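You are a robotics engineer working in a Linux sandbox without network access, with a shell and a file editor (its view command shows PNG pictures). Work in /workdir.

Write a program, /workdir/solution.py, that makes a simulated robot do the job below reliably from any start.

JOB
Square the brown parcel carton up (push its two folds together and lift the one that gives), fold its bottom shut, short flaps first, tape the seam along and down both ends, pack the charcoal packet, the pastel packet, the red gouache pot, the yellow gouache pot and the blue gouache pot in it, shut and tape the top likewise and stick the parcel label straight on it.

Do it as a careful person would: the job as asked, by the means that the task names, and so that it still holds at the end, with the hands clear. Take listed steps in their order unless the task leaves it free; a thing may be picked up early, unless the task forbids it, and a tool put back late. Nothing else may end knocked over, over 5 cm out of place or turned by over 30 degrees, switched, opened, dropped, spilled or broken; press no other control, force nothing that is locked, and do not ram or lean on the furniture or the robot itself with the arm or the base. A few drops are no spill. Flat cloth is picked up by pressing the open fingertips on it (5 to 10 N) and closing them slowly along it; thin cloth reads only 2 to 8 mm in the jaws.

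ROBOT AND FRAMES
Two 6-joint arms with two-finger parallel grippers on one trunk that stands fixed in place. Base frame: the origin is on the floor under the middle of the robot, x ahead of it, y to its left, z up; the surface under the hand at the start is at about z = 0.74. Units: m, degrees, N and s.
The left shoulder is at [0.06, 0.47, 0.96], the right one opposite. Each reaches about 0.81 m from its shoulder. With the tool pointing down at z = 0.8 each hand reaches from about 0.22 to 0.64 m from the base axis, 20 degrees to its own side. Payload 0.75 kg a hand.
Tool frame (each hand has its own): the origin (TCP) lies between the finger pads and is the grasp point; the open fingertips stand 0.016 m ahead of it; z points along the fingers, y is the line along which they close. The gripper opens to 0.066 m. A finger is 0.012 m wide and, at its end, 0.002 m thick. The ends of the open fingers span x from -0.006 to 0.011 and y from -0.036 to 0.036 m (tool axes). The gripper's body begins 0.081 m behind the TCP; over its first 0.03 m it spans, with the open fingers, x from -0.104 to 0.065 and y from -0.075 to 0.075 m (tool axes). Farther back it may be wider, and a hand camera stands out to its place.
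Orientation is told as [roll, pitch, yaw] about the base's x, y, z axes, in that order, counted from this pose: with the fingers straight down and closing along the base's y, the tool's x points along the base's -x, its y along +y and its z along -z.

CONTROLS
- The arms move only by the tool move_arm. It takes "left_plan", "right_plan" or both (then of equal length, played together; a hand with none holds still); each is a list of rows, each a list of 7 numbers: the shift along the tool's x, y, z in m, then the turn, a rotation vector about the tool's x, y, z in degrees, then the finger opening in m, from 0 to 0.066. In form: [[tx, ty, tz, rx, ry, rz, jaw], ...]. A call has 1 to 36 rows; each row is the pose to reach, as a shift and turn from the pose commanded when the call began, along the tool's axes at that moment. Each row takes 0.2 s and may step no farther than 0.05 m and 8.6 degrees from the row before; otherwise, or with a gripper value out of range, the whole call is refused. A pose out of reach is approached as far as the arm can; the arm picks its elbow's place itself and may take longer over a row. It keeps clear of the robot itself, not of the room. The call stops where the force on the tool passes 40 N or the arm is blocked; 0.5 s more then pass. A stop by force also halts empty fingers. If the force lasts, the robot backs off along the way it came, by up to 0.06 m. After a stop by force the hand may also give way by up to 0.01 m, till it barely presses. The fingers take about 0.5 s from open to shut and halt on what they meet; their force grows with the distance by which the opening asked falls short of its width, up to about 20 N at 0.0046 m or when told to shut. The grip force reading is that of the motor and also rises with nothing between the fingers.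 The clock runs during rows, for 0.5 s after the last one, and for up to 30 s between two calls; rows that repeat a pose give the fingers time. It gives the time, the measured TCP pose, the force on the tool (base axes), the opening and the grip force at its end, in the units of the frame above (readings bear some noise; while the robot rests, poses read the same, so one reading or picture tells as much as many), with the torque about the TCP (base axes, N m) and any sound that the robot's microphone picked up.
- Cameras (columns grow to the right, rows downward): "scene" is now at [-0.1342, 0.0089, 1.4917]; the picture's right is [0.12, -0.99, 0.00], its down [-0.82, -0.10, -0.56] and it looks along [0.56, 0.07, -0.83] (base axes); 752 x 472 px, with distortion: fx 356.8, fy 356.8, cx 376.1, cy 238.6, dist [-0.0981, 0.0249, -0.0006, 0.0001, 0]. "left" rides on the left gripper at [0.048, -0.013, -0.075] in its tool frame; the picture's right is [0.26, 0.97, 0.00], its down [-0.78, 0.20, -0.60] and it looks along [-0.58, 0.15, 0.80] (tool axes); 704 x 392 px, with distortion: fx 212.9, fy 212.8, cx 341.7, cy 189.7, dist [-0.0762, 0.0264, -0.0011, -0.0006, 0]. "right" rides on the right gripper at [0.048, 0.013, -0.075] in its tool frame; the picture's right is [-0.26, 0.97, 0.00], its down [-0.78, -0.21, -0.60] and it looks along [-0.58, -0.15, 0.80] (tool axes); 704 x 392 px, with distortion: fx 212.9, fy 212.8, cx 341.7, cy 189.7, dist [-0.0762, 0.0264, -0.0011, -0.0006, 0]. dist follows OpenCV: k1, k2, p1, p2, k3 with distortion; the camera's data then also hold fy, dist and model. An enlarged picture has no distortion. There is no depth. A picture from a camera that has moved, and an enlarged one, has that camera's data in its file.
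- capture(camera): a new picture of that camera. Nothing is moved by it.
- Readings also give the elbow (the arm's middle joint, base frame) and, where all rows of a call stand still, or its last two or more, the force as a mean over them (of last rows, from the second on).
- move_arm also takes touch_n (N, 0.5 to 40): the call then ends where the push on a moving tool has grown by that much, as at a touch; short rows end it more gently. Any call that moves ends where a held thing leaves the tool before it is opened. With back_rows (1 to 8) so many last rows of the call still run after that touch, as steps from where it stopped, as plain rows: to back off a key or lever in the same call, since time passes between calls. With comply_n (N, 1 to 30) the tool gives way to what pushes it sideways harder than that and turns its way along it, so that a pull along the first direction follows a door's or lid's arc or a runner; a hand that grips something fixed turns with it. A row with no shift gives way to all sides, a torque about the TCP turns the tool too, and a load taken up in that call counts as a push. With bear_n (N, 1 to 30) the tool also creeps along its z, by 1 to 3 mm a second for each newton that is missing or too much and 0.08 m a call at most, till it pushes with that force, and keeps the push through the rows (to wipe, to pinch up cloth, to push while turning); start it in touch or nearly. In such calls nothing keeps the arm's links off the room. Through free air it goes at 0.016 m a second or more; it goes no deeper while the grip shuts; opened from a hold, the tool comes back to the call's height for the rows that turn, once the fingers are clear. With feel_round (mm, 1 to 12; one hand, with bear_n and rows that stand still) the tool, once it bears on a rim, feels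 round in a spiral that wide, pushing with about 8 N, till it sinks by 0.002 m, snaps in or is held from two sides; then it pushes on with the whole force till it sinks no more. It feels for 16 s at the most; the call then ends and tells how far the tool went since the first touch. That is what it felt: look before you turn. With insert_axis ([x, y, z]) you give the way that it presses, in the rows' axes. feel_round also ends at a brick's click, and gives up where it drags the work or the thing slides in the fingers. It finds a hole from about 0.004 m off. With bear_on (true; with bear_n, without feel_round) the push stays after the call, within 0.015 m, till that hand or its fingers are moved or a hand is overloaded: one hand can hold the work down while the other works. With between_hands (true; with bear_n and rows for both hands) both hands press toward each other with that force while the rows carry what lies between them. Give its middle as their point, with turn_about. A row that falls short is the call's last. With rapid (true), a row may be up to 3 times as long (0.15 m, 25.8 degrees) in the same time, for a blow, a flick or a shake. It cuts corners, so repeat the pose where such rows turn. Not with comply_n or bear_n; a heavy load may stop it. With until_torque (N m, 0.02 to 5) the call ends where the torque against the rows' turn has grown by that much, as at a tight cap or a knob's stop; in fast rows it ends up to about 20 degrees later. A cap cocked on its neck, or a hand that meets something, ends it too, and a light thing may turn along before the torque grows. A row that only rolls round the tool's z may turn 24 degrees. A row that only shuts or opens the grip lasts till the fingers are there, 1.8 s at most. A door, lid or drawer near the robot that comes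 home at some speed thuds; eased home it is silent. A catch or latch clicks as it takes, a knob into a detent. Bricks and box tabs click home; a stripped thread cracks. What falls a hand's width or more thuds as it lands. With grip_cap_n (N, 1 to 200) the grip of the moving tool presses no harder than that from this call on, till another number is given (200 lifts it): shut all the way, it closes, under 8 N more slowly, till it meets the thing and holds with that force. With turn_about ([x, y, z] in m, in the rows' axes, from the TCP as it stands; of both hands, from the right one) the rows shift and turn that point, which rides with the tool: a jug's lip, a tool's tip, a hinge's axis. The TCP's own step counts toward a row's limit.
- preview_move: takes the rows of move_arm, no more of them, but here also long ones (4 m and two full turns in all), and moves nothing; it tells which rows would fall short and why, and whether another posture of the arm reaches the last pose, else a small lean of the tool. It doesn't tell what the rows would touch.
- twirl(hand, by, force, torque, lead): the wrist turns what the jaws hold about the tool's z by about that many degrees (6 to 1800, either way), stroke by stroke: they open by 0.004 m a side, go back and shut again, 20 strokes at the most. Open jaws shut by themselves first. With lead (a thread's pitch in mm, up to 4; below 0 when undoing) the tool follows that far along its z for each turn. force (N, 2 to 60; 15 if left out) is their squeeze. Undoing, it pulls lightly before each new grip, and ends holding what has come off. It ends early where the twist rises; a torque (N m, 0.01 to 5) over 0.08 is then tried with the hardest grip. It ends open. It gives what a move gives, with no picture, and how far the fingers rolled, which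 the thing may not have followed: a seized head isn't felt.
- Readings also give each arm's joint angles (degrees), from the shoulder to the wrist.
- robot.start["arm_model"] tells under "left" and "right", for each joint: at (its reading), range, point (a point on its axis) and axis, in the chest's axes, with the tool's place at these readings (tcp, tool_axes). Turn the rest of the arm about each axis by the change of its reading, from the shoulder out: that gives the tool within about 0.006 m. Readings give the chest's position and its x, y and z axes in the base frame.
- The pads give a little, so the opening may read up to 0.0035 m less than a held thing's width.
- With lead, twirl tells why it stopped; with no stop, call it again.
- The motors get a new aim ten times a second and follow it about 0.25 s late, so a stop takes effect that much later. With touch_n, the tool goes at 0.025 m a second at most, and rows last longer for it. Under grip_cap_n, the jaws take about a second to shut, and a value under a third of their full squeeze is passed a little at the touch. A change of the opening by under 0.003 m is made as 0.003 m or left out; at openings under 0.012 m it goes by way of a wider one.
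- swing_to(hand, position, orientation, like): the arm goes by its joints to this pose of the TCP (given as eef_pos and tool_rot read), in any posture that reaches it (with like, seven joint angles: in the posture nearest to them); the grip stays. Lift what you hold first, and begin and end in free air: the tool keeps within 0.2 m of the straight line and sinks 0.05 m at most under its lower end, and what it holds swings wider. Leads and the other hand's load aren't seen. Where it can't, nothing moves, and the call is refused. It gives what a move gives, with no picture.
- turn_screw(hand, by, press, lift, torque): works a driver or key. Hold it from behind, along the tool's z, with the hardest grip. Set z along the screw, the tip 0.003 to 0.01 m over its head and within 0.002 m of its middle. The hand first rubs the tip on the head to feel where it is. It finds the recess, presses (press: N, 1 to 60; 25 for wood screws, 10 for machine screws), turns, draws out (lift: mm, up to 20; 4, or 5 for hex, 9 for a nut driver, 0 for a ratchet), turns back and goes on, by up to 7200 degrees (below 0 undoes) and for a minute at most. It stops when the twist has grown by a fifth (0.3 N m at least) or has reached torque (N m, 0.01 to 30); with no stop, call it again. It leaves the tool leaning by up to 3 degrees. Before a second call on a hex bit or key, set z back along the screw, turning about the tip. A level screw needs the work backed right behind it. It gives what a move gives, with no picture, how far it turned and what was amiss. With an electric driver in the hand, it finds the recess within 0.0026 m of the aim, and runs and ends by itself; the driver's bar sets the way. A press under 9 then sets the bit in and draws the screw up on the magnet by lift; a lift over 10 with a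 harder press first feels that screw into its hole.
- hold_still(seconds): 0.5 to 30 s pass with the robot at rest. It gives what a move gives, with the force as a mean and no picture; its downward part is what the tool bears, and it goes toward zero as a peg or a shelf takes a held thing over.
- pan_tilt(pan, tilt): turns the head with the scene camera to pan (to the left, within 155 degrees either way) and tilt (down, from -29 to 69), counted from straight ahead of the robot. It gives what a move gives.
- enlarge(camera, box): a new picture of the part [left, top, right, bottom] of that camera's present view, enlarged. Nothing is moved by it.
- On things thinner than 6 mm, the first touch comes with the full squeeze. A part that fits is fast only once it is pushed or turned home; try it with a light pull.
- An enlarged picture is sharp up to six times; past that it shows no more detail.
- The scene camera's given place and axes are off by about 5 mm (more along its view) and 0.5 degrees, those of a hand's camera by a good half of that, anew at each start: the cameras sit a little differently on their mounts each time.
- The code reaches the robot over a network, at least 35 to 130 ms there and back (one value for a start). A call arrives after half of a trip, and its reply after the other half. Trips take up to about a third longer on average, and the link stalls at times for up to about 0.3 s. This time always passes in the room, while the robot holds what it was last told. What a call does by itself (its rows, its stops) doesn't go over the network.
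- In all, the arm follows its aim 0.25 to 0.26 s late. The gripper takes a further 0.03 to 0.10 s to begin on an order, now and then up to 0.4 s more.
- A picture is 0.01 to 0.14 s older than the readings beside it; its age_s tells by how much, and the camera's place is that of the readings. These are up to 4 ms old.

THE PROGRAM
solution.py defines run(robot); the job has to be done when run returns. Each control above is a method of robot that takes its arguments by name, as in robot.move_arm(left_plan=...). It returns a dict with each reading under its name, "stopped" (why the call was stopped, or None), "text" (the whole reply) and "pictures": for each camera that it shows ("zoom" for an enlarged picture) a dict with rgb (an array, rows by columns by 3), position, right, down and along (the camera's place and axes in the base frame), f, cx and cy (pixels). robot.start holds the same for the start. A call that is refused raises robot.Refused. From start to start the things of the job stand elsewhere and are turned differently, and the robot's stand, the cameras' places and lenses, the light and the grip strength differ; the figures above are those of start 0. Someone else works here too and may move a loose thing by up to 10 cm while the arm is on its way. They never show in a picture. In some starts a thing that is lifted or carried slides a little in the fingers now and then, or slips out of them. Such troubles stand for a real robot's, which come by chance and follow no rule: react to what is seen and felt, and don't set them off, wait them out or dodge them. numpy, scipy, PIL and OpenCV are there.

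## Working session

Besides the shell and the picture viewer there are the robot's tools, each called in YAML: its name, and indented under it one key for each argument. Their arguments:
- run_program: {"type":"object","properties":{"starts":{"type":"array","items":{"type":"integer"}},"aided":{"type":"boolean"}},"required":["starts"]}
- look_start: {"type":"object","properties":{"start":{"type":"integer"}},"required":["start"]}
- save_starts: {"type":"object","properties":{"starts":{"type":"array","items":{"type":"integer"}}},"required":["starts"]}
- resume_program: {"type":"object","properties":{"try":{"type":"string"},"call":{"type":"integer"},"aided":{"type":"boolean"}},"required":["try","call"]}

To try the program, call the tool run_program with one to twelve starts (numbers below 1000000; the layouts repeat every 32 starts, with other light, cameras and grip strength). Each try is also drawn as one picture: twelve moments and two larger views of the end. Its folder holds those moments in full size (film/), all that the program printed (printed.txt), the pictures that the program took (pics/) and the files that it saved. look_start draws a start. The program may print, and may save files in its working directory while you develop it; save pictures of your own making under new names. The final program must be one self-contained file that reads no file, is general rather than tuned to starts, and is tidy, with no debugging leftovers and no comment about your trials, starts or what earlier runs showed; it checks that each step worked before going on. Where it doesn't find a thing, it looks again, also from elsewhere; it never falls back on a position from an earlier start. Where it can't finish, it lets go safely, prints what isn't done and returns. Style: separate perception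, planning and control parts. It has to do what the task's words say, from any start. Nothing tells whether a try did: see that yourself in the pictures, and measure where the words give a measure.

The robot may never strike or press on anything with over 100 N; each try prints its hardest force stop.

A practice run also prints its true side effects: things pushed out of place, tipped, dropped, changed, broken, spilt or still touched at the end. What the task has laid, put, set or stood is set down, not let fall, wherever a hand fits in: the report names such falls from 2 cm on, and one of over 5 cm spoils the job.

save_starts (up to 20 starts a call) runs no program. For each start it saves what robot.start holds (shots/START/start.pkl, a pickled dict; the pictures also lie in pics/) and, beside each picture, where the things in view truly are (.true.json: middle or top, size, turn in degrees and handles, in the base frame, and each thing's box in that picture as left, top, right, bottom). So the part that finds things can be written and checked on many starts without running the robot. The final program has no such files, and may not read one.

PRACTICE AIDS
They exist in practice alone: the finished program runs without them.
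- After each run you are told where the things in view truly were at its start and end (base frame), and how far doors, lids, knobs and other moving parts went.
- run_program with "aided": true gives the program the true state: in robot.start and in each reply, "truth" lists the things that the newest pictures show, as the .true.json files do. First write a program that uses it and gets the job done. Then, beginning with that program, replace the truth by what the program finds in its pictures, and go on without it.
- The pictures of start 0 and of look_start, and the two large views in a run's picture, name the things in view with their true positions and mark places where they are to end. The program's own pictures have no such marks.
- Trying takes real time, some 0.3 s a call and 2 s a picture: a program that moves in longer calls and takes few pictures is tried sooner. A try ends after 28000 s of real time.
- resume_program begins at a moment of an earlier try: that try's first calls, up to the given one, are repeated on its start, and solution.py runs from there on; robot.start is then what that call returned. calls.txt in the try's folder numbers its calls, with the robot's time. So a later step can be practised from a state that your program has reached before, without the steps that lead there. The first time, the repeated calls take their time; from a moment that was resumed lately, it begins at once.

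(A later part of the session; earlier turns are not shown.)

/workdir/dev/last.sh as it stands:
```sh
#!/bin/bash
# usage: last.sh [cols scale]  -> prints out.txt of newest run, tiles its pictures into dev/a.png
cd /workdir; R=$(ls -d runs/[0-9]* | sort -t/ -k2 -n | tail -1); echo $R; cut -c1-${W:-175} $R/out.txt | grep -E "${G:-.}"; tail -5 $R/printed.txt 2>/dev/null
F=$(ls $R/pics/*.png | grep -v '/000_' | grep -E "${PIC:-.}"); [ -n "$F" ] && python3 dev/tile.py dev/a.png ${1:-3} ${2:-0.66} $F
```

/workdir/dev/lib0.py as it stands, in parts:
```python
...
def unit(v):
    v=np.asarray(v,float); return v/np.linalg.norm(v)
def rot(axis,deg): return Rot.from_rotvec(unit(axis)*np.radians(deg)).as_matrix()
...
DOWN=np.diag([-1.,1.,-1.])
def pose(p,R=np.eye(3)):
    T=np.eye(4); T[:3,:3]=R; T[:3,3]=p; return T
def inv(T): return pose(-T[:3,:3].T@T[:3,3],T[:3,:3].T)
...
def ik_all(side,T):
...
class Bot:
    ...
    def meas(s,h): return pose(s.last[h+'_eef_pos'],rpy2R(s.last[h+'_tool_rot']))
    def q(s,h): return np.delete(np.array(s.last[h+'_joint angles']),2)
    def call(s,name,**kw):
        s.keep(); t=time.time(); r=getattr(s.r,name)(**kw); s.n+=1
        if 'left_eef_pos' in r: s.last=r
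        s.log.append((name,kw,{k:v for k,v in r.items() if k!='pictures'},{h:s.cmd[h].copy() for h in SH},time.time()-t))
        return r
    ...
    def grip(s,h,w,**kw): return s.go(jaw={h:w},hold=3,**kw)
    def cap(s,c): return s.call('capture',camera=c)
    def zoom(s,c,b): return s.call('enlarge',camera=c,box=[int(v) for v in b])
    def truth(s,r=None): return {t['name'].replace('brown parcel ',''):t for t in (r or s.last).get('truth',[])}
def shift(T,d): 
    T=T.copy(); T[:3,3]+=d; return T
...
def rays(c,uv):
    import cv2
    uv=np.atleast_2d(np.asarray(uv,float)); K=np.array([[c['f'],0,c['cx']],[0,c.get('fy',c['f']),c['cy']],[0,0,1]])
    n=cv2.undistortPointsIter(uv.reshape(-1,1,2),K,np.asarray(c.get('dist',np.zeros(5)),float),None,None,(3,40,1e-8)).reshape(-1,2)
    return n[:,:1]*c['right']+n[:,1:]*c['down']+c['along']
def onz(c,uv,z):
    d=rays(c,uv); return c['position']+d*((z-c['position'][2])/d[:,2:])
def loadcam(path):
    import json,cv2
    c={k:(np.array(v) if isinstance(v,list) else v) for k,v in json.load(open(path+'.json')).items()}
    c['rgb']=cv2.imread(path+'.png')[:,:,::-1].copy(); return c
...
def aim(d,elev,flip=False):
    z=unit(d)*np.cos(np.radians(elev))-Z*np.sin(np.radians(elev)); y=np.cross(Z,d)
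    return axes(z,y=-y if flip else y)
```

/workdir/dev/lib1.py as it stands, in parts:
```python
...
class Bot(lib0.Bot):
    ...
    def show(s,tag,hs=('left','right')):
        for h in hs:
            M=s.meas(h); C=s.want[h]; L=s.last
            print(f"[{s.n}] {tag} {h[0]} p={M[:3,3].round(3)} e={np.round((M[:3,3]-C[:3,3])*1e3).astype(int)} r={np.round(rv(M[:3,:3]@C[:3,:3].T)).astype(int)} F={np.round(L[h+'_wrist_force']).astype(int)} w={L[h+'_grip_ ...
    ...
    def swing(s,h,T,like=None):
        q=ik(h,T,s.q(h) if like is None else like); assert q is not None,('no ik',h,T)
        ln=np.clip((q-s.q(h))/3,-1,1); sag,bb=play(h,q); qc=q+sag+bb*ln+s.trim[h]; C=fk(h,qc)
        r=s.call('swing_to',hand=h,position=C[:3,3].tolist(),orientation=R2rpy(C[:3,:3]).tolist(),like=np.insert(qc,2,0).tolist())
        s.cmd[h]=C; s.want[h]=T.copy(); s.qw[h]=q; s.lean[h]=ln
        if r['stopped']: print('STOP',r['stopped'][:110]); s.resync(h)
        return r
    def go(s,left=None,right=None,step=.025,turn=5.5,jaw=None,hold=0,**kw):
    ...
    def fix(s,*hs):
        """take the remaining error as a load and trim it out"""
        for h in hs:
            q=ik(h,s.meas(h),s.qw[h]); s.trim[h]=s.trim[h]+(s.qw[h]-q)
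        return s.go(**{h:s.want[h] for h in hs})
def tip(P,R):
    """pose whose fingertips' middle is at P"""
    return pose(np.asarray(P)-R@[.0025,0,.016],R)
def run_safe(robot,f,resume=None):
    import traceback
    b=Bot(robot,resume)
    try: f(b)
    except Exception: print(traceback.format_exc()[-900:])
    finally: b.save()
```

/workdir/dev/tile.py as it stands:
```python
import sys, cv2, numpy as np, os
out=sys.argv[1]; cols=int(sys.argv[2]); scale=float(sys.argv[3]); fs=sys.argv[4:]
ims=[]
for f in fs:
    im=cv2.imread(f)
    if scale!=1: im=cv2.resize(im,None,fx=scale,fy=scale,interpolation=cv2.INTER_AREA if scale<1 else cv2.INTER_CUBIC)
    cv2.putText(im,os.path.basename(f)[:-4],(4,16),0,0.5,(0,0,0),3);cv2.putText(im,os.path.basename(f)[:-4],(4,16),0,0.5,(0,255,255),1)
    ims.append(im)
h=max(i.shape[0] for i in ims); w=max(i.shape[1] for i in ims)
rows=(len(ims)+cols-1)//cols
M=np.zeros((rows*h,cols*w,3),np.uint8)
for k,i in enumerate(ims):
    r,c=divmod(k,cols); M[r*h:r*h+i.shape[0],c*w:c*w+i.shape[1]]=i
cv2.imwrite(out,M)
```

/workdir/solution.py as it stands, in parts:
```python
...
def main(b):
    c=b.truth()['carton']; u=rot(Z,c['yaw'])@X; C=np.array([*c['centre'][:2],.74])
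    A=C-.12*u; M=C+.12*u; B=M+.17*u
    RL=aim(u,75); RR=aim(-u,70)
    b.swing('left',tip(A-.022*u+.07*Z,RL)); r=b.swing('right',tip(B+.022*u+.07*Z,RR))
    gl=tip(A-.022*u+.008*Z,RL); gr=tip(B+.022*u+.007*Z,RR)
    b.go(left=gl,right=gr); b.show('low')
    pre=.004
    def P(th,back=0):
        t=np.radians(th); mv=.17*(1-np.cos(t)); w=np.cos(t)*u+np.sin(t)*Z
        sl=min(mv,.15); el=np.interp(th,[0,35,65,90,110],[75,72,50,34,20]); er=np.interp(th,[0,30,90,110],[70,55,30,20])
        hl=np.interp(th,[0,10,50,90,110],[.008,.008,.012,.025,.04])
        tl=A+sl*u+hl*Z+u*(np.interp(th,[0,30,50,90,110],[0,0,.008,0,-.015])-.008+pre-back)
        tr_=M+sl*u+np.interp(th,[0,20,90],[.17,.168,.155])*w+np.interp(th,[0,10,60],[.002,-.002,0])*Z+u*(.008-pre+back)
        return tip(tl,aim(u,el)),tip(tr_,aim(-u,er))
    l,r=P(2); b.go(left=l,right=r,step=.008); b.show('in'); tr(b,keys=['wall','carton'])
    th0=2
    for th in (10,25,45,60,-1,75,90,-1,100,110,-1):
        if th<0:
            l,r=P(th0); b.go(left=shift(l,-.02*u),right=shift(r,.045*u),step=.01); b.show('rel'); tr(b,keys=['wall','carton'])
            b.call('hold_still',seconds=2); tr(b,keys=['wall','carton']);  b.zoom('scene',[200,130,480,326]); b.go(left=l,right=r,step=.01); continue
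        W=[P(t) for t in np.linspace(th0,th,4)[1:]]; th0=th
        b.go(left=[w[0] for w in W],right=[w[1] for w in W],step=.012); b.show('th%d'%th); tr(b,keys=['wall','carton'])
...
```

View /workdir/dev/a.png

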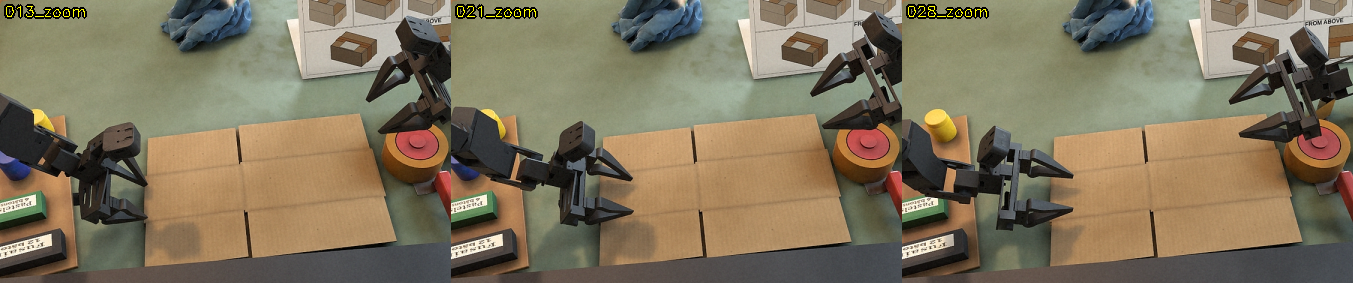

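```bash
cd /workdir; sed -i 's/pre=.004/pre=.012/; s/u\*(.008-pre+back)/u*(.008-pre*np.interp(th,[20,70],[1,.5])+back)/; s/-.008+pre-back)/-.008+pre*np.interp(th,[20,70],[1,.5])-back)/' solution.py
```

```text
(no output)
```

run_program:
  starts: [3]
  aided: true

```text
start 3: the program ran to its end; ended at 35 s after 24 calls; force stops 0; side effects: none; picture: runs/009_start3/film.png
truly, at the start (base frame, m): brown parcel carton middle [0.348, 0.133, 0.742], turned -85.0 degrees; charcoal packet middle [0.249, 0.374, 0.76], turned 102.0 degrees; brown parcel carton inside top [0.303, 0.129, 0.828], turned -85.0 degrees; pastel packet middle [0.332, 0.392, 0.759], turned 102.0 degrees; red gouache pot middle [0.484, 0.471, 0.774], turned 102.0 degrees; yellow gouache pot middle [0.503, 0.383, 0.774], turned 102.0 degrees; blue gouache pot middle [0.42, 0.411, 0.774], turned 102.0 degrees; parcel label middle [0.424, -0.48, 0.815], turned -74.0 degrees; label feeder middle [0.449, -0.473, 0.777], turned -74.0 degrees; red tape gun middle [0.353, -0.305, 0.769], turned 6.0 degrees; parcel goods board middle [0.371, 0.4, 0.744], turned 102.0 degrees; brown parcel carton left top flap middle [0.434, 0.176, 0.749], turned to 0.0 degrees (shut 90.0, open 0.0); carton leaflet middle [0.718, -0.321, 0.873], turned -86.0 degrees; small canvas middle [0.63, 0.72, 0.869], turned -3.0 degrees; brown parcel carton left wall middle [0.345, 0.168, 0.749], turned to 2.0 degrees (shut 90.0, open 0.0); brown parcel carton front top flap middle [0.441, 0.141, 0.742], turned to 0.0 degrees (shut 90.0, open 0.0)
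truly, at the end (base frame, m): brown parcel carton middle [0.352, 0.017, 0.742], turned -86.0 degrees; charcoal packet middle [0.249, 0.374, 0.76], turned 102.0 degrees; brown parcel carton inside top [0.307, 0.014, 0.828], turned -86.0 degrees; pastel packet middle [0.332, 0.392, 0.759], turned 102.0 degrees; red gouache pot middle [0.484, 0.471, 0.774], turned 102.0 degrees; yellow gouache pot middle [0.503, 0.383, 0.774], turned 102.0 degrees; blue gouache pot middle [0.42, 0.411, 0.774], turned 102.0 degrees; parcel label middle [0.424, -0.48, 0.815], turned -74.0 degrees; brown parcel carton left wall middle [0.349, 0.054, 0.762], turned to 11.4 degrees (shut 90.0, open 0.0); brown parcel carton left bottom flap middle [0.259, 0.048, 0.762], turned to 0.0 degrees (shut 90.0, open 0.0); brown parcel carton left top flap middle [0.439, 0.061, 0.762], turned to 0.0 degrees (shut 90.0, open 0.0); brown parcel carton back wall middle [0.364, -0.149, 0.779], turned to 168.6 degrees (shut 90.0, open 0.0); brown parcel carton front bottom flap middle [0.258, 0.011, 0.742], turned to 0.0 degrees (shut 90.0, open 0.0); brown parcel carton back top flap middle [0.457, -0.142, 0.779], turned to 0.0 degrees (shut 90.0, open 0.0); brown parcel carton front top flap middle [0.445, 0.024, 0.742], turned to 0.4 degrees (shut 90.0, open 0.0); brown parcel carton back bottom flap middle [0.27, -0.156, 0.779], turned to 0.0 degrees (shut 90.0, open 0.0)
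truly, parts that move: brown parcel carton left top flap turns from 90 (shut) to 0 (open) degrees: 0 at the start, 0 to 0 on the way, 0 at the end; brown parcel carton left wall turns from 90 (shut) to 0 (open) degrees: 2 at the start, 2 to 64.8 on the way, 11.4 at the end; brown parcel carton front top flap turns from 90 (shut) to 0 (open) degrees: 0 at the start, 0 to 0.4 on the way, 0.4 at the end; brown parcel carton left bottom flap turns from 90 (shut) to 0 (open) degrees: 0 at the start, 0 to 0 on the way, 0 at the end; brown parcel carton front bottom flap turns from 90 (shut) to 0 (open) degrees: 0 at the start, 0 to 0 on the way, 0 at the end; brown parcel carton right wall turns from 90 (shut) to 0 (open) degrees: 2 at the start, 2 to 64.8 on the way, 11.4 at the end; brown parcel carton right top flap turns from 90 (shut) to 0 (open) degrees: -0 at the start, -0 to 0.1 on the way, 0.1 at the end; brown parcel carton back wall turns from 90 (shut) to 0 (open) degrees: 178 at the start, 115.2 to 178 on the way, 168.6 at the end
```

```bash
cd /workdir; W=75 dev/last.sh 3 0.6 | grep -v rel
```

```text
runs/009_start3
[3] low l p=[0.337 0.274 0.766] e=[ 1 -2  2] r=[0 0 0] F=[3 0 5] w=66.1 g=0
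[3] low r p=[ 0.376 -0.18   0.765] e=[0 1 3] r=[0 0 0] F=[4 0 4] w=66.1 g=0
[4] in l p=[0.337 0.258 0.761] e=[-1  8 -3] r=[1 0 0] F=[-9 16  6] w=66.1 g
[4] in r p=[ 0.377 -0.163  0.761] e=[ 4 -8 -2] r=[-1  0  0] F=[ -8 -16   6]
   T: bw=178 carton [0.348, 0.132, 0.742] y-85 t0 lw=2 rw=2
[5] th10 l p=[0.338 0.255 0.761] e=[ 0  7 -3] r=[1 1 0] F=[-6 16  7] w=66.1
[5] th10 r p=[ 0.378 -0.166  0.777] e=[  5 -11  -6] r=[-1  0  0] F=[10 -4 -
   T: bw=172 carton [0.349, 0.129, 0.742] y-85 t0 lw=7 rw=7
[6] th25 l p=[0.338 0.247 0.761] e=[-1 11 -4] r=[1 1 1] F=[-8 17  4] w=66.1
[6] th25 r p=[ 0.379 -0.164  0.822] e=[ 6 -8 -2] r=[-1 -1  0] F=[10 -4 -3] 
   T: bw=156 carton [0.349, 0.119, 0.742] y-85 t0 lw=23 rw=23
[7] th45 l p=[0.344 0.213 0.762] e=[ 1 12 -5] r=[1 0 0] F=[-4 16  8] w=65.8
[7] th45 r p=[ 0.382 -0.165  0.876] e=[ 8 -6  8] r=[ 0 -1 -1] F=[ 8 -6  6] 
   T: bw=132 carton [0.351, 0.081, 0.743] y-86 t0 lw=47 rw=47
[8] th60 l p=[0.347 0.181 0.765] e=[ 3 10 -5] r=[1 0 0] F=[-2 11  4] w=66.1
[8] th60 r p=[ 0.38  -0.165  0.902] e=[ 6 -3 10] r=[ 1 -1 -1] F=[ 9 -1  7] 
   T: bw=115 carton [0.353, 0.045, 0.746] y-86 t2 lw=64 rw=64
   T: bw=168 carton [0.35, 0.046, 0.742] y-85 t0 lw=11 rw=11
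   T: bw=168 carton [0.35, 0.046, 0.742] y-85 t0 lw=11 rw=11
[13] th75 l p=[0.349 0.138 0.774] e=[1 2 1] r=[0 0 0] F=[-7  7  8] w=66.1 g
[13] th75 r p=[ 0.375 -0.166  0.905] e=[1 0 1] r=[0 0 0] F=[ 5  4 -1] w=66.
   T: bw=168 carton [0.351, 0.025, 0.742] y-86 t0 lw=12 rw=12
[14] th90 l p=[0.351 0.116 0.778] e=[ 2 -1  1] r=[0 0 0] F=[ 2 -3  3] w=66.
[14] th90 r p=[ 0.374 -0.151  0.905] e=[1 0 0] r=[0 0 0] F=[-9 -4  1] w=66.
   T: bw=168 carton [0.352, 0.017, 0.742] y-86 t0 lw=11 rw=11
   T: bw=168 carton [0.352, 0.017, 0.742] y-86 t0 lw=11 rw=11
   T: bw=168 carton [0.352, 0.017, 0.742] y-86 t0 lw=11 rw=11
[19] th100 l p=[0.35  0.124 0.783] e=[ 2 -1  1] r=[0 0 0] F=[ 4 -3  3] w=66
[19] th100 r p=[ 0.371 -0.126  0.901] e=[ 1 -1  0] r=[0 0 0] F=[-7 -5  2] w
   T: bw=168 carton [0.352, 0.017, 0.742] y-86 t0 lw=11 rw=11
[20] th110 l p=[0.35  0.133 0.789] e=[ 2 -1  1] r=[0 0 0] F=[ 4 -3  3] w=66
[20] th110 r p=[ 0.368 -0.1    0.893] e=[0 0 0] r=[0 0 0] F=[-7 -5  3] w=66
   T: bw=168 carton [0.352, 0.017, 0.742] y-86 t0 lw=11 rw=11
   T: bw=168 carton [0.352, 0.017, 0.742] y-86 t0 lw=11 rw=11
   T: bw=168 carton [0.352, 0.017, 0.742] y-86 t0 lw=11 rw=11
```

View /workdir/dev/a.png

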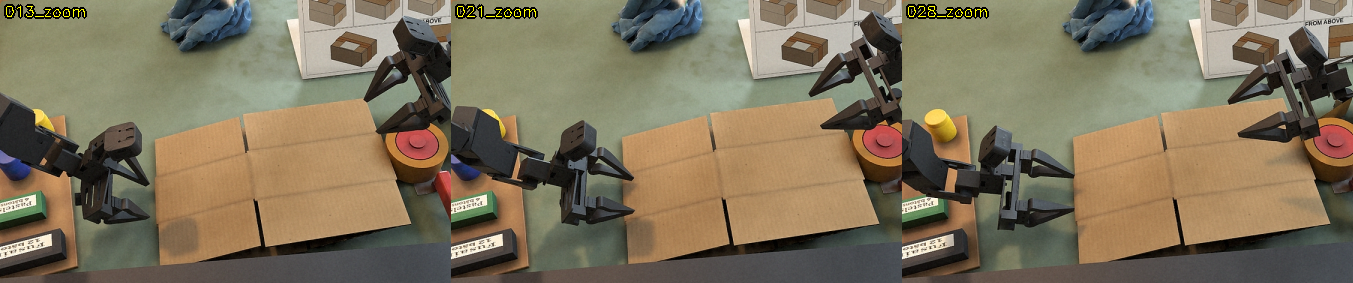

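```bash
cd /workdir
python3 - <<'E'
s=open('/workdir/solution.py').read()
a=s.index("    b.swing('left'"); c=s.index("    pre=.012"); d=s.index("    l,r=P(2)")
s=s[:a]+s[c:d]+'''    th0=60
    def to(th):
        nonlocal th0
        W=[P(t) for t in np.linspace(th0,th,4)[1:]]; th0=th
        b.go(left=[w[0] for w in W],right=[w[1] for w in W],step=.012); b.show('th%d'%th); tr(b,keys=['t wall','carton'])
    for th in (75,90): to(th)
    b.zoom('scene',[200,130,480,326])
    for th in (70,55,40,70,90): to(th)
    b.call('hold_still',seconds=15); b.show('held')
    for th in (70,55,40,70,90,100,110): to(th)
    b.zoom('scene',[200,130,480,326])
    for th in (90,70,55): to(th)
    b.zoom('scene',[200,130,480,326])
def run(robot): run_safe(robot,main,(9,8))
'''
s=s.replace("c=b.truth()['carton']","c=dict(centre=[.348,.133],yaw=-85)")
open('/workdir/solution.py','w').write(s)
E
```

```text
(no output)
```

resume_program:
  try: "009_start3"
  call: 8
  aided: true

```text
start 3: the program ran to its end; ended at 53 s after 21 calls; force stops 0; side effects: wj carton right is still touched; wj carton right top is still touched; picture: runs/010_start3/film.png
truly, at the start (base frame, m): brown parcel carton middle [0.348, 0.133, 0.742], turned -85.0 degrees; charcoal packet middle [0.249, 0.374, 0.76], turned 102.0 degrees; brown parcel carton inside top [0.303, 0.129, 0.828], turned -85.0 degrees; pastel packet middle [0.332, 0.392, 0.759], turned 102.0 degrees; red gouache pot middle [0.484, 0.471, 0.774], turned 102.0 degrees; yellow gouache pot middle [0.503, 0.383, 0.774], turned 102.0 degrees; blue gouache pot middle [0.42, 0.411, 0.774], turned 102.0 degrees; parcel label middle [0.424, -0.48, 0.815], turned -74.0 degrees; label feeder middle [0.449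, -0.473, 0.777], turned -74.0 degrees; red tape gun middle [0.353, -0.305, 0.769], turned 6.0 degrees; parcel goods board middle [0.371, 0.4, 0.744], turned 102.0 degrees; brown parcel carton left top flap middle [0.434, 0.176, 0.749], turned to 0.0 degrees (shut 90.0, open 0.0); carton leaflet middle [0.718, -0.321, 0.873], turned -86.0 degrees; small canvas middle [0.63, 0.72, 0.869], turned -3.0 degrees; brown parcel carton left wall middle [0.345, 0.168, 0.749], turned to 2.0 degrees (shut 90.0, open 0.0); brown parcel carton front top flap middle [0.441, 0.141, 0.742], turned to 0.0 degrees (shut 90.0, open 0.0)
truly, at the end (base frame, m): brown parcel carton middle [0.35, 0.039, 0.771], turned -86.0 degrees; charcoal packet middle [0.249, 0.374, 0.76], turned 102.0 degrees; brown parcel carton inside top [0.304, 0.057, 0.855], turned -86.0 degrees; pastel packet middle [0.332, 0.392, 0.759], turned 102.0 degrees; red gouache pot middle [0.484, 0.471, 0.774], turned 102.0 degrees; yellow gouache pot middle [0.503, 0.383, 0.774], turned 102.0 degrees; blue gouache pot middle [0.42, 0.411, 0.774], turned 102.0 degrees; parcel label middle [0.424, -0.48, 0.815], turned -74.0 degrees; brown parcel carton right wall middle [0.362, -0.128, 0.87], turned to 39.8 degrees (shut 90.0, open 0.0); brown parcel carton left wall middle [0.345, 0.107, 0.813], turned to 39.8 degrees (shut 90.0, open 0.0); brown parcel carton right top flap middle [0.451, -0.122, 0.87], turned to 0.2 degrees (shut 90.0, open 0.0); brown parcel carton back wall middle [0.357, -0.06, 0.912], turned to 140.2 degrees (shut 90.0, open 0.0); brown parcel carton right bottom flap middle [0.272, -0.135, 0.87], turned to 0.0 degrees (shut 90.0, open 0.0); brown parcel carton left bottom flap middle [0.255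, 0.1, 0.813], turned to 0.0 degrees (shut 90.0, open 0.0); brown parcel carton left top flap middle [0.434, 0.113, 0.813], turned to 0.0 degrees (shut 90.0, open 0.0); brown parcel carton back top flap middle [0.45, -0.053, 0.912], turned to 0.0 degrees (shut 90.0, open 0.0)
truly, parts that move: brown parcel carton left top flap turns from 90 (shut) to 0 (open) degrees: 0 at the start, 0 to 0 on the way, 0 at the end; brown parcel carton left wall turns from 90 (shut) to 0 (open) degrees: 2 at the start, 2 to 81.1 on the way, 39.8 at the end; brown parcel carton front top flap turns from 90 (shut) to 0 (open) degrees: 0 at the start, 0 to 0 on the way, 0 at the end; brown parcel carton left bottom flap turns from 90 (shut) to 0 (open) degrees: 0 at the start, 0 to 0 on the way, 0 at the end; brown parcel carton front bottom flap turns from 90 (shut) to 0 (open) degrees: 0 at the start, 0 to 0 on the way, 0 at the end; brown parcel carton right wall turns from 90 (shut) to 0 (open) degrees: 2 at the start, 2 to 81.1 on the way, 39.8 at the end; brown parcel carton right top flap turns from 90 (shut) to 0 (open) degrees: -0 at the start, -0 to 0.2 on the way, 0.2 at the end; brown parcel carton back wall turns from 90 (shut) to 0 (open) degrees: 178 at the start, 98.9 to 178 on the way, 140.2 at the end
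```

```bash
cd /workdir; W=200 dev/last.sh 3 0.6 | sed -E 's/ p=\[[^]]*\]//; s/ r=\[[^]]*\]//; s/ w=.*//; s/T: //; s/ +/ /g' | tr '\n' ' ' | sed 's/rw=[0-9]*/&\n/g'
```

```text
runs/010_start3 [9] th75 l e=[ 1 7 -4] F=[-7 12 6] [9] th75 r e=[ 4 1 12] F=[ 4 0 10]  carton [0.353, 0.004, 0.749] y-85 t3 lw=81 rw=81
 [10] th90 l e=[ 1 1 -1] F=[ 3 -1 2] [10] th90 r e=[ 0 -2 2] F=[-8 -4 2]  carton [0.352, -0.016, 0.806] y-85 t19 lw=63 rw=63
 [12] th70 l e=[ 0 0 -2] F=[ 7 -5 -9] [12] th70 r e=[ 1 -1 -2] F=[ 0 -2 -6]  carton [0.351, 0.013, 0.785] y-85 t14 lw=45 rw=45
 [13] th55 l e=[ 1 -2 1] F=[ 8 -5 -8] [13] th55 r e=[0 0 0] F=[-9 -6 2]  carton [0.35, 0.047, 0.76] y-86 t9 lw=47 rw=47
 [14] th40 l e=[ 0 0 -1] F=[-1 2 -6] [14] th40 r e=[ 0 -1 0] F=[-9 -7 1]  carton [0.349, 0.076, 0.744] y-86 t1 lw=47 rw=47
 [15] th70 l e=[-1 0 0] F=[-6 7 7] [15] th70 r e=[ 1 0 -2] F=[ 9 4 -5]  carton [0.35, 0.014, 0.766] y-85 t11 lw=54 rw=54
 [16] th90 l e=[ 2 -1 2] F=[ 2 -2 5] [16] th90 r e=[ 1 -1 0] F=[-9 -4 2]  carton [0.351, -0.01, 0.795] y-86 t26 lw=45 rw=45
 [17] held l e=[ 1 1 -1] F=[-1 0 3] [17] held r e=[2 0 0] F=[-2 -2 1] [18] th70 l e=[ 2 -2 0] F=[ 6 -4 -7] [18] th70 r e=[ 1 -1 -1] F=[ 0 -1 -7]  carton [0.351, 0.016, 0.774] y-86 t16 lw=45 rw=45
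 [19] th55 l e=[ 1 -1 0] F=[ 8 -4 -8] [19] th55 r e=[ 0 -1 0] F=[-8 -6 1]  carton [0.348, 0.044, 0.762] y-86 t10 lw=45 rw=45
 [20] th40 l e=[-2 -1 -1] F=[-2 2 -6] [20] th40 r e=[ 0 -1 1] F=[-8 -6 1]  carton [0.346, 0.074, 0.746] y-86 t2 lw=46 rw=46
 [21] th70 l e=[0 1 0] F=[-8 5 6] [21] th70 r e=[ 1 -1 -1] F=[ 9 5 -4]  carton [0.348, 0.016, 0.764] y-86 t11 lw=55 rw=55
 [22] th90 l e=[ 1 -1 1] F=[ 3 -3 4] [22] th90 r e=[ 0 -2 -1] F=[-7 -4 3]  carton [0.351, -0.01, 0.794] y-85 t26 lw=46 rw=46
 [23] th100 l e=[ 2 -1 1] F=[ 4 -3 3] [23] th100 r e=[ 2 -1 1] F=[-5 -3 2]  carton [0.35, 0.002, 0.803] y-85 t31 lw=44 rw=44
 [24] th110 l e=[2 0 0] F=[ 1 -2 4] [24] th110 r e=[ 1 -2 -1] F=[-8 -6 4]  carton [0.348, 0.018, 0.81] y-86 t35 lw=39 rw=39
 [26] th90 l e=[ 2 -1 5] F=[-6 6 0] [26] th90 r e=[ 1 -1 -1] F=[10 4 -5]  carton [0.352, 0.007, 0.801] y-86 t30 lw=18 rw=18
 [27] th70 l e=[ 1 0 -1] F=[ 7 -5 -7] [27] th70 r e=[0 0 0] F=[-1 -1 -6]  carton [0.352, 0.01, 0.783] y-86 t20 lw=36 rw=36
 [28] th55 l e=[ 1 -1 1] F=[ 8 -6 -8] [28] th55 r e=[ 1 -1 0] F=[-7 -5 1]  carton [0.35, 0.037, 0.772] y-86 t15 lw=39 rw=39
 
```

View /workdir/dev/a.png

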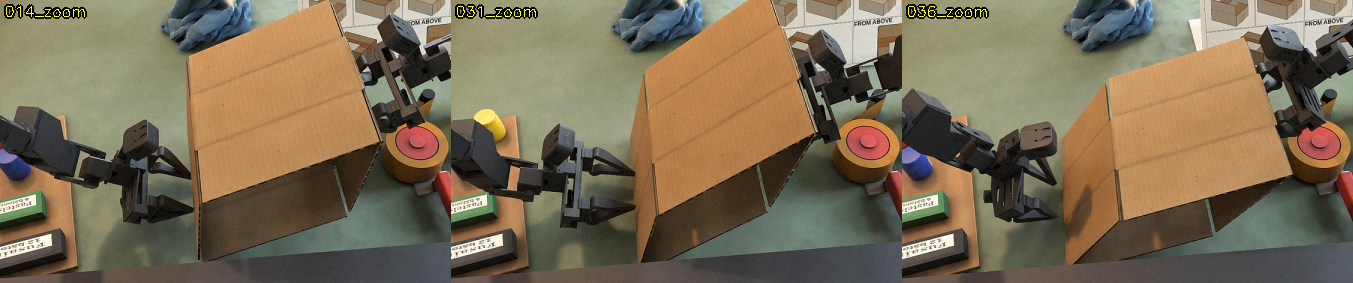

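```bash
cd /workdir
cd dev; python3 -c "
from lib0 import *
def plane(c,a,b):
    r=rays(c,[a,b]); n=unit(np.cross(r[0],r[1])); return n,n@c['position']
c1=loadcam('../runs/003_start3/pics/008_zoom'); c2=loadcam('../runs/004_start3/pics/021_right'); c3=loadcam('../runs/004_start3/pics/023_right')
P=[plane(c1,(0,446),(751,388))]
import cv2
cv2.imwrite('a.png',np.vstack([(255*(c['rgb'][:,:,::-1]/255.)**.5).astype(np.uint8) for c in (c2,c3)]))
print(onz(c2,[[700,-12],[500,123],[240,290]],.74))
"; cd ..
cat > solution.py <<'E'
import sys; sys.path.insert(0,'/workdir/dev')
from lib1 import *
def gt(b,G):
    t=b.truth()['red tape gun']; P=b.meas('right')@G
    print('   gun',t['centre'],'y%d t%d'%(t['yaw'],t['tilt']),'err c',((np.array(t['centre'])-P[:3,3])*1e3).round(),'h',((np.array(t['handles'][0])-(P@[-.094,-.016,0,1])[:3])*1e3).round())
def main(b):
    g=b.truth()['red tape gun']; G0=pose(g['centre'],rot(Z,g['yaw']))
    beta=25
    H=pose([-.052,-.0155,-.004],rot(Y,-beta)@DOWN); G=inv(H); T=G0@H; b.mem['G']=G
    b.swing('right',shift(T,.09*Z)); b.go(right=T,jaw={'right':.05}); b.show('at',['right'])
    b.grip('right',0); b.show('shut',['right']); gt(b,G); b.cap('right')
    b.go(right=shift(T,.06*Z),step=.012); b.show('lift',['right']); gt(b,G); b.zoom('scene',[400,130,600,310])
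    b.go(right=shift(T,.16*Z)); gt(b,G)
    d=unit([-.6,.8,0]); a=np.cross(Z,d)
    def use(P,psi):
        h=np.cos(np.radians(psi))*d+np.sin(np.radians(psi))*Z; R=np.column_stack([-h,np.cross(a,-h),a])
        return pose(np.array(P)-R@[.1415,-.0505,0],R)@H
    b.go(right=use([.42,-.08,.82],70)); b.show('use',['right']); gt(b,G); b.cap('scene'); b.cap('right')
def run(robot): run_safe(robot,main)
E
```

```text
[[ 0.1634 -0.522   0.74  ]
 [ 0.1631 -0.3689  0.74  ]
 [ 0.1936  0.2167  0.74  ]]
```

run_program:
  starts: [3]
  aided: true

```text
start 3: the program ran to its end; ended at 13 s after 10 calls; force stops 0; side effects: wj gun is still touched; picture: runs/011_start3/film.png
truly, at the start (base frame, m): brown parcel carton middle [0.348, 0.133, 0.742], turned -85.0 degrees; charcoal packet middle [0.249, 0.374, 0.76], turned 102.0 degrees; brown parcel carton inside top [0.303, 0.129, 0.828], turned -85.0 degrees; pastel packet middle [0.332, 0.392, 0.759], turned 102.0 degrees; red gouache pot middle [0.484, 0.471, 0.774], turned 102.0 degrees; yellow gouache pot middle [0.503, 0.383, 0.774], turned 102.0 degrees; blue gouache pot middle [0.42, 0.411, 0.774], turned 102.0 degrees; parcel label middle [0.424, -0.48, 0.815], turned -74.0 degrees; label feeder middle [0.449, -0.473, 0.777], turned -74.0 degrees; red tape gun middle [0.353, -0.305, 0.769], turned 6.0 degrees; parcel goods board middle [0.371, 0.4, 0.744], turned 102.0 degrees; brown parcel carton left top flap middle [0.434, 0.176, 0.749], turned to 0.0 degrees (shut 90.0, open 0.0); carton leaflet middle [0.718, -0.321, 0.873], turned -86.0 degrees; small canvas middle [0.63, 0.72, 0.869], turned -3.0 degrees; brown parcel carton left wall middle [0.345, 0.168, 0.749], turned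 to 2.0 degrees (shut 90.0, open 0.0); brown parcel carton front top flap middle [0.441, 0.141, 0.742], turned to 0.0 degrees (shut 90.0, open 0.0)
truly, at the end (base frame, m): brown parcel carton middle [0.348, 0.133, 0.742], turned -85.0 degrees; charcoal packet middle [0.249, 0.374, 0.76], turned 102.0 degrees; brown parcel carton inside top [0.303, 0.129, 0.828], turned -85.0 degrees; pastel packet middle [0.332, 0.392, 0.759], turned 102.0 degrees; red gouache pot middle [0.484, 0.471, 0.774], turned 102.0 degrees; yellow gouache pot middle [0.503, 0.383, 0.774], turned 102.0 degrees; blue gouache pot middle [0.42, 0.411, 0.774], turned 102.0 degrees; parcel label middle [0.424, -0.48, 0.815], turned -74.0 degrees; red tape gun middle [0.419, -0.167, 0.952], turned -31.0 degrees; brown parcel carton back wall middle [0.363, -0.036, 0.752], turned to 178.0 degrees (shut 90.0, open 0.0); brown parcel carton back top flap middle [0.456, -0.028, 0.752], turned to 0.0 degrees (shut 90.0, open 0.0); brown parcel carton back bottom flap middle [0.269, -0.045, 0.752], turned to 0.0 degrees (shut 90.0, open 0.0); parcel goods board middle [0.371, 0.4, 0.744], turned 102.0 degrees; brown parcel carton front top flap middle [0.441, 0.141, 0.742], turned to 0.0 degrees (shut 90.0, open 0.0); brown parcel carton front bottom flap middle [0.254, 0.125, 0.742], turned to 0.0 degrees (shut 90.0, open 0.0); brown parcel carton left wall middle [0.345, 0.168, 0.749], turned to 2.0 degrees (shut 90.0, open 0.0)
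truly, parts that move: brown parcel carton left top flap turns from 90 (shut) to 0 (open) degrees: 0 at the start, 0 to 0 on the way, 0 at the end; brown parcel carton left wall turns from 90 (shut) to 0 (open) degrees: 2 at the start, 2 to 2 on the way, 2 at the end; brown parcel carton front top flap turns from 90 (shut) to 0 (open) degrees: 0 at the start, 0 to 0 on the way, 0 at the end; brown parcel carton right bottom flap turns from 90 (shut) to 0 (open) degrees: -0 at the start, -0 to -0 on the way, -0 at the end; brown parcel carton right wall turns from 90 (shut) to 0 (open) degrees: 2 at the start, 2 to 2 on the way, 2 at the end; brown parcel carton back bottom flap turns from 90 (shut) to 0 (open) degrees: 0 at the start, 0 to 0 on the way, 0 at the end; brown parcel carton back wall turns from 90 (shut) to 0 (open) degrees: 178 at the start, 178 to 178 on the way, 178 at the end; brown parcel carton right top flap turns from 90 (shut) to 0 (open) degrees: -0 at the start, -0 to -0 on the way, -0 at the end
```

```bash
cd /workdir; cp dev/a.png dev/deck.png; dev/last.sh 2 0.8
```

```text
runs/011_start3
[2] at r p=[ 0.303 -0.325  0.766] e=[0 1 1] r=[0 0 0] F=[-1 -1  3] w=50.0 g=0 q=[  40   14  151 -112   15  145] 
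[3] shut r p=[ 0.304 -0.325  0.765] e=[2 1 0] r=[0 0 0] F=[ 0 -1  6] w=22.0 g=33 q=[  40   14  151 -114   15  146] 
   gun [0.353, -0.308, 0.769] y6 t0 err c [-1. -4. -0.] h [-1. -5. -0.]
[5] lift r p=[ 0.3   -0.327  0.821] e=[-2 -1 -4] r=[-1  1  0] F=[  0  -1 -10] w=21.7 g=32 q=[ 40  -1 150 -53  17  83] 
   gun [0.349, -0.312, 0.811] y5 t15 err c [ -1.  -6. -13.] h [ 1. -5. 10.]
   gun [0.346, -0.31, 0.908] y5 t16 err c [ -5.  -4. -15.] h [-1. -3.  9.]
JUMP right [ 49.4475  -4.1743 125.6589 -44.4173   9.257  169.3999] [ 50.8109  -2.7893 124.5302 118.2139  -9.6916  12.3143]
[8] use r p=[ 0.372 -0.14   0.981] e=[-32 -89 -33] r=[-33  -5  30] F=[-6 -8 -3] w=21.7 g=33 q=[ 50  -3 125 -47  10 176] 
   gun [0.419, -0.167, 0.952] y-31 t78 err c [11.  7. -7.] h [  4. -13.   1.]
```

View /workdir/dev/a.png

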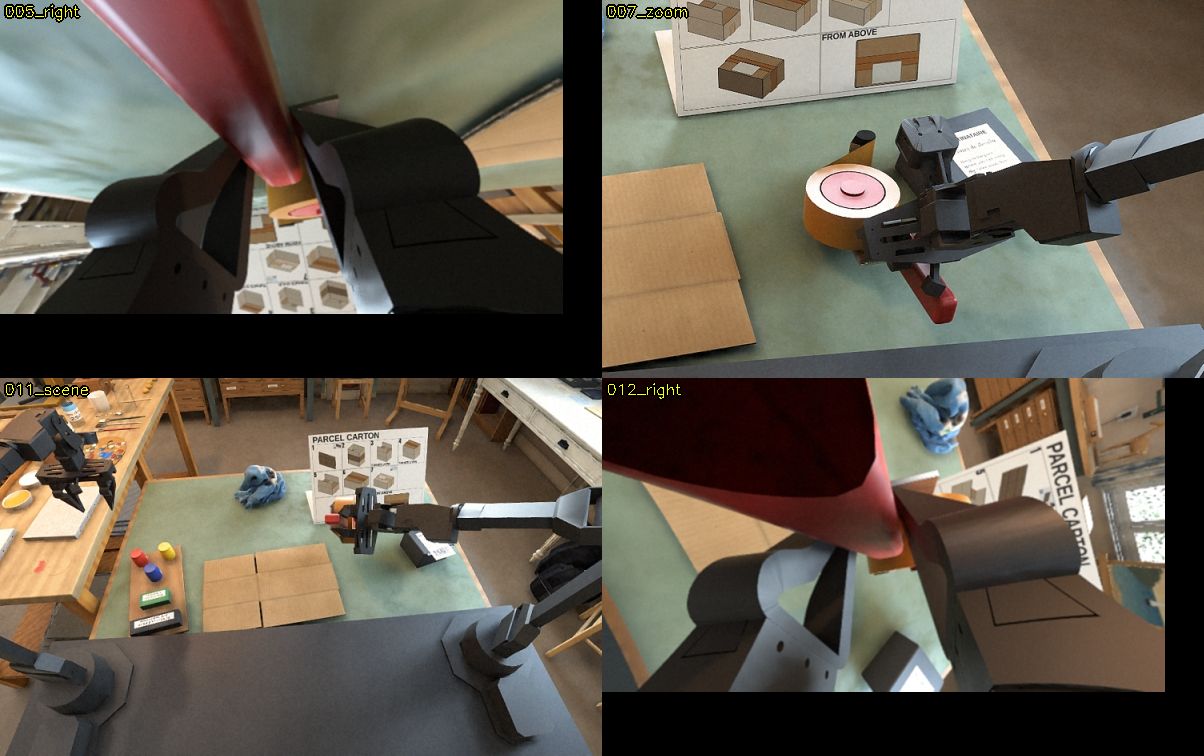

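```bash
cd /workdir
cat >> dev/lib1.py <<'E'
def gunH(beta): return pose([-.052,-.0155,-.004],rot(Y,-beta)@DOWN)
def use(P,d,psi,beta=40):
    a=np.cross(Z,d); h=np.cos(np.radians(psi))*d+np.sin(np.radians(psi))*Z; R=np.column_stack([-h,np.cross(a,-h),a])
    return pose(np.array(P)-R@[.1415,-.0505,0],R)@gunH(beta)
def gt(b,beta=40):
    t=b.truth().get('red tape gun')
    if t is None: return
    P=b.meas('right')@inv(gunH(beta))
    print('   gun t%d'%(t['tilt']),'err c',((np.array(t['centre'])-P[:3,3])*1e3).round(),'h',((np.array(t['handles'][0])-(P@[-.094,-.016,0,1])[:3])*1e3).round())
E
cd dev; python3 -c "
from lib1 import *
for yaw in (110,130,150,180):
  d=rot(Z,yaw)@X
  for P,psi in (([.42,-.10,.765],48),([.42,-.10,.765]+.12*d,48),([.42,-.10,.765]+.12*d,100),([.42,-.10,.765]+.12*d,135)):
    print(yaw,psi,[q.round().astype(int).tolist() for q in ik_all('right',use(P,d,psi))], use(P,d,psi)[:3,3].round(2))
"
```

```text
110 48 [[73, 42, 71, -66, 73, -123], [73, 42, 71, 114, -73, 57]] [ 0.39 -0.    0.93]
110 48 [] [0.35 0.11 0.93]
110 100 [[59, 17, 103, -62, 26, -87], [59, 17, 103, 118, -26, 93]] [ 0.41 -0.05  0.95]
110 135 [[36, 21, 126, 155, 31, 68], [36, 21, 126, -25, -31, -112]] [ 0.44 -0.14  0.88]
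130 48 [[74, 27, 98, -78, 53, -116], [74, 27, 98, 102, -53, 64]] [ 0.36 -0.02  0.93]
130 48 [[85, 40, 74, -68, 65, -124], [85, 40, 74, 112, -65, 56]] [0.28 0.07 0.93]
130 100 [[53, 12, 111, -29, 7, -136], [53, 12, 111, 151, -7, 44]] [ 0.39 -0.06  0.95]
130 135 [[28, 26, 115, 110, 40, 94], [28, 26, 115, -70, -40, -86]] [ 0.45 -0.13  0.88]
150 48 [[70, 16, 118, -102, 35, -104], [70, 16, 118, 78, -35, 76]] [ 0.33 -0.04  0.93]
150 48 [[87, 21, 108, -85, 48, -111], [87, 21, 108, 95, -48, 69]] [0.23 0.02 0.93]
150 100 [[45, 11, 113, 67, 20, 111], [45, 11, 113, -113, -20, -69]] [ 0.38 -0.07  0.95]
150 135 [[24, 34, 99, 84, 56, 107], [24, 34, 99, -96, -56, -73]] [ 0.46 -0.12  0.88]
180 48 [[52, 4, 135, 160, 22, -35], [52, 4, 135, -20, -22, 145]] [ 0.32 -0.1   0.93]
180 48 [[77, -4, 145, -146, 26, -73], [77, -4, 145, 34, -26, 107]] [ 0.2  -0.1   0.93]
180 100 [[34, 16, 105, 62, 52, 91], [34, 16, 105, -118, -52, -89]] [ 0.37 -0.1   0.95]
180 135 [[24, 51, 65, 63, 84, 116], [24, 51, 65, -117, -84, -64]] [ 0.46 -0.1   0.88]
```

```bash
cd /workdir; cat > solution.py <<'E'
import sys; sys.path.insert(0,'/workdir/dev')
from lib1 import *
def main(b):
    d=-X; R=['right']; box=[290,190,450,320]
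    b.swing('left',tip([.35,.12,.80],aim(-Y,60))); b.go(left=tip([.35,.12,.754],aim(-Y,60))); b.show('hold',['left'])
    P=np.array([.43,-.08,.81])
    b.swing('right',use(P+.03*Z,d,85),like=np.array([40,16,105,70,45,70])); b.go(right=use(P,d,85)); b.show('use',R); b.fix('right'); b.show('use',R); gt(b); print(b.trim['right'])
    b.zoom('scene',box)
    for z in (.775,.768,.762,.757):
        P[2]=z; b.go(right=use(P,d,85),step=.01); b.show('z%.3f'%z,R); gt(b)
    for k in range(3):
        P=P+.04*d; b.go(right=use(P,d,85),step=.01); b.show('run',R); gt(b)
    b.zoom('scene',box); b.cap('left')
    P[2]=.80; b.go(right=use(P,d,85),step=.01); b.show('up',R); gt(b)
    b.zoom('scene',box); b.cap('left')
def run(robot): run_safe(robot,main,(11,7))
E
```

```text
(no output)
```

resume_program:
  try: "011_start3"
  call: 7
  aided: true

```text
start 3: the program ran to its end; ended at 25 s after 18 calls; force stops 0; side effects: wj carton left is still touched; wj gun is still touched; picture: runs/012_start3/film.png
truly, at the start (base frame, m): brown parcel carton middle [0.348, 0.133, 0.742], turned -85.0 degrees; charcoal packet middle [0.249, 0.374, 0.76], turned 102.0 degrees; brown parcel carton inside top [0.303, 0.129, 0.828], turned -85.0 degrees; pastel packet middle [0.332, 0.392, 0.759], turned 102.0 degrees; red gouache pot middle [0.484, 0.471, 0.774], turned 102.0 degrees; yellow gouache pot middle [0.503, 0.383, 0.774], turned 102.0 degrees; blue gouache pot middle [0.42, 0.411, 0.774], turned 102.0 degrees; parcel label middle [0.424, -0.48, 0.815], turned -74.0 degrees; label feeder middle [0.449, -0.473, 0.777], turned -74.0 degrees; red tape gun middle [0.353, -0.305, 0.769], turned 6.0 degrees; parcel goods board middle [0.371,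 0.4, 0.744], turned 102.0 degrees; brown parcel carton left top flap middle [0.434, 0.176, 0.749], turned to 0.0 degrees (shut 90.0, open 0.0); carton leaflet middle [0.718, -0.321, 0.873], turned -86.0 degrees; small canvas middle [0.63, 0.72, 0.869], turned -3.0 degrees; brown parcel carton left wall middle [0.345, 0.168, 0.749], turned to 2.0 degrees (shut 90.0, open 0.0); brown parcel carton front top flap middle [0.441, 0.141, 0.742], turned to 0.0 degrees (shut 90.0, open 0.0)
truly, at the end (base frame, m): brown parcel carton middle [0.35, 0.131, 0.742], turned -85.0 degrees; charcoal packet middle [0.249, 0.374, 0.76], turned 102.0 degrees; brown parcel carton inside top [0.306, 0.127, 0.828], turned -85.0 degrees; pastel packet middle [0.332, 0.392, 0.759], turned 102.0 degrees; red gouache pot middle [0.484, 0.471, 0.774], turned 102.0 degrees; yellow gouache pot middle [0.503, 0.383, 0.774], turned 102.0 degrees; blue gouache pot middle [0.42, 0.411, 0.774], turned 102.0 degrees; parcel label middle [0.424, -0.48, 0.815], turned -74.0 degrees; brown parcel carton left wall middle [0.347, 0.166, 0.749], turned to 2.0 degrees (shut 90.0, open 0.0); red tape gun middle [0.349, -0.077, 0.942], turned -12.0 degrees; brown parcel carton front bottom flap middle [0.257, 0.123, 0.742], turned to 0.0 degrees (shut 90.0, open 0.0); brown parcel carton left bottom flap middle [0.258, 0.158, 0.749], turned to 0.0 degrees (shut 90.0, open 0.0); brown parcel carton front top flap middle [0.444, 0.138, 0.742], turned to 0.0 degrees (shut 90.0, open 0.0); brown parcel carton left top flap middle [0.437, 0.173, 0.749], turned to 0.0 degrees (shut 90.0, open 0.0); brown parcel carton back wall middle [0.364, -0.039, 0.752], turned to 178.0 degrees (shut 90.0, open 0.0); brown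 parcel carton back bottom flap middle [0.271, -0.047, 0.752], turned to 0.0 degrees (shut 90.0, open 0.0)
truly, parts that move: brown parcel carton left top flap turns from 90 (shut) to 0 (open) degrees: 0 at the start, 0 to 0 on the way, 0 at the end; brown parcel carton left wall turns from 90 (shut) to 0 (open) degrees: 2 at the start, 2 to 2 on the way, 2 at the end; brown parcel carton front top flap turns from 90 (shut) to 0 (open) degrees: 0 at the start, 0 to 0 on the way, 0 at the end; brown parcel carton right bottom flap turns from 90 (shut) to 0 (open) degrees: -0 at the start, -0 to -0 on the way, -0 at the end; brown parcel carton right wall turns from 90 (shut) to 0 (open) degrees: 2 at the start, 2 to 2 on the way, 2 at the end; brown parcel carton back bottom flap turns from 90 (shut) to 0 (open) degrees: 0 at the start, 0 to 0 on the way, 0 at the end; brown parcel carton back wall turns from 90 (shut) to 0 (open) degrees: 178 at the start, 178 to 178 on the way, 178 at the end; brown parcel carton right top flap turns from 90 (shut) to 0 (open) degrees: -0 at the start, -0 to -0 on the way, -0 at the end
```

```bash
cd /workdir; dev/last.sh 3 0.7
```

```text
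runs/012_start3
[9] hold l p=[0.351 0.125 0.774] e=[ 1 -1  5] r=[0 0 0] F=[-5  7 13] w=65.5 g=0 q=[  40   30  114   57   27 -100] 
[11] use r p=[ 0.449 -0.08   1.   ] e=[ 1 -4 -5] r=[0 0 0] F=[3 1 1] w=21.7 g=33 q=[32 20 87 52 51 94] 
[12] use r p=[ 0.446 -0.077  0.999] e=[-2 -1 -6] r=[-1  1  0] F=[-10  -7  -6] w=21.7 g=33 q=[33 20 87 52 51 94] 
   gun t90 err c [2. 1. 2.] h [ 3. -0.  3.]
[ 0.3242 -0.1477 -0.5563  0.1344  0.034   0.0796]
[14] z0.775 r p=[ 0.449 -0.075  0.971] e=[1 1 0] r=[0 0 0] F=[2 1 1] w=21.7 g=33 q=[33 23 90 56 48 89] 
   gun t90 err c [3. 1. 2.] h [4. 0. 2.]
[15] z0.768 r p=[ 0.449 -0.076  0.964] e=[1 1 0] r=[0 0 0] F=[2 1 0] w=21.7 g=33 q=[33 23 90 57 47 87] 
   gun t90 err c [3. 1. 3.] h [3. 0. 3.]
[16] z0.762 r p=[ 0.449 -0.075  0.958] e=[1 1 0] r=[0 0 0] F=[3 0 0] w=21.7 g=33 q=[33 24 91 57 47 86] 
   gun t90 err c [3. 1. 2.] h [4. 0. 3.]
[17] z0.757 r p=[ 0.45  -0.074  0.958] e=[2 2 5] r=[0 0 0] F=[1 0 4] w=21.7 g=33 q=[33 24 91 58 46 86] 
   gun t91 err c [3. 1. 3.] h [4. 0. 2.]
[18] run r p=[ 0.409 -0.074  0.958] e=[1 2 5] r=[1 0 0] F=[12  6 -1] w=21.7 g=34 q=[ 36  18 100  62  43  82] 
   gun t91 err c [3. 0. 2.] h [3. 1. 2.]
[19] run r p=[ 0.369 -0.074  0.958] e=[1 3 5] r=[1 0 0] F=[10  6 -1] w=21.7 g=33 q=[ 39  13 108  65  38  80] 
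   gun t91 err c [3. 1. 2.] h [3. 1. 2.]
[20] run r p=[ 0.33  -0.072  0.958] e=[2 4 5] r=[1 0 0] F=[10  7 -1] w=21.7 g=33 q=[ 43   8 115  68  34  80] 
   gun t91 err c [3. 1. 3.] h [4. 1. 2.]
[23] up r p=[ 0.327 -0.073  0.991] e=[-1  3 -5] r=[0 1 0] F=[  0   1 -12] w=21.7 g=33 q=[ 44   5 111  58  38  92] 
   gun t89 err c [3. 1. 1.] h [4. 1. 2.]
```

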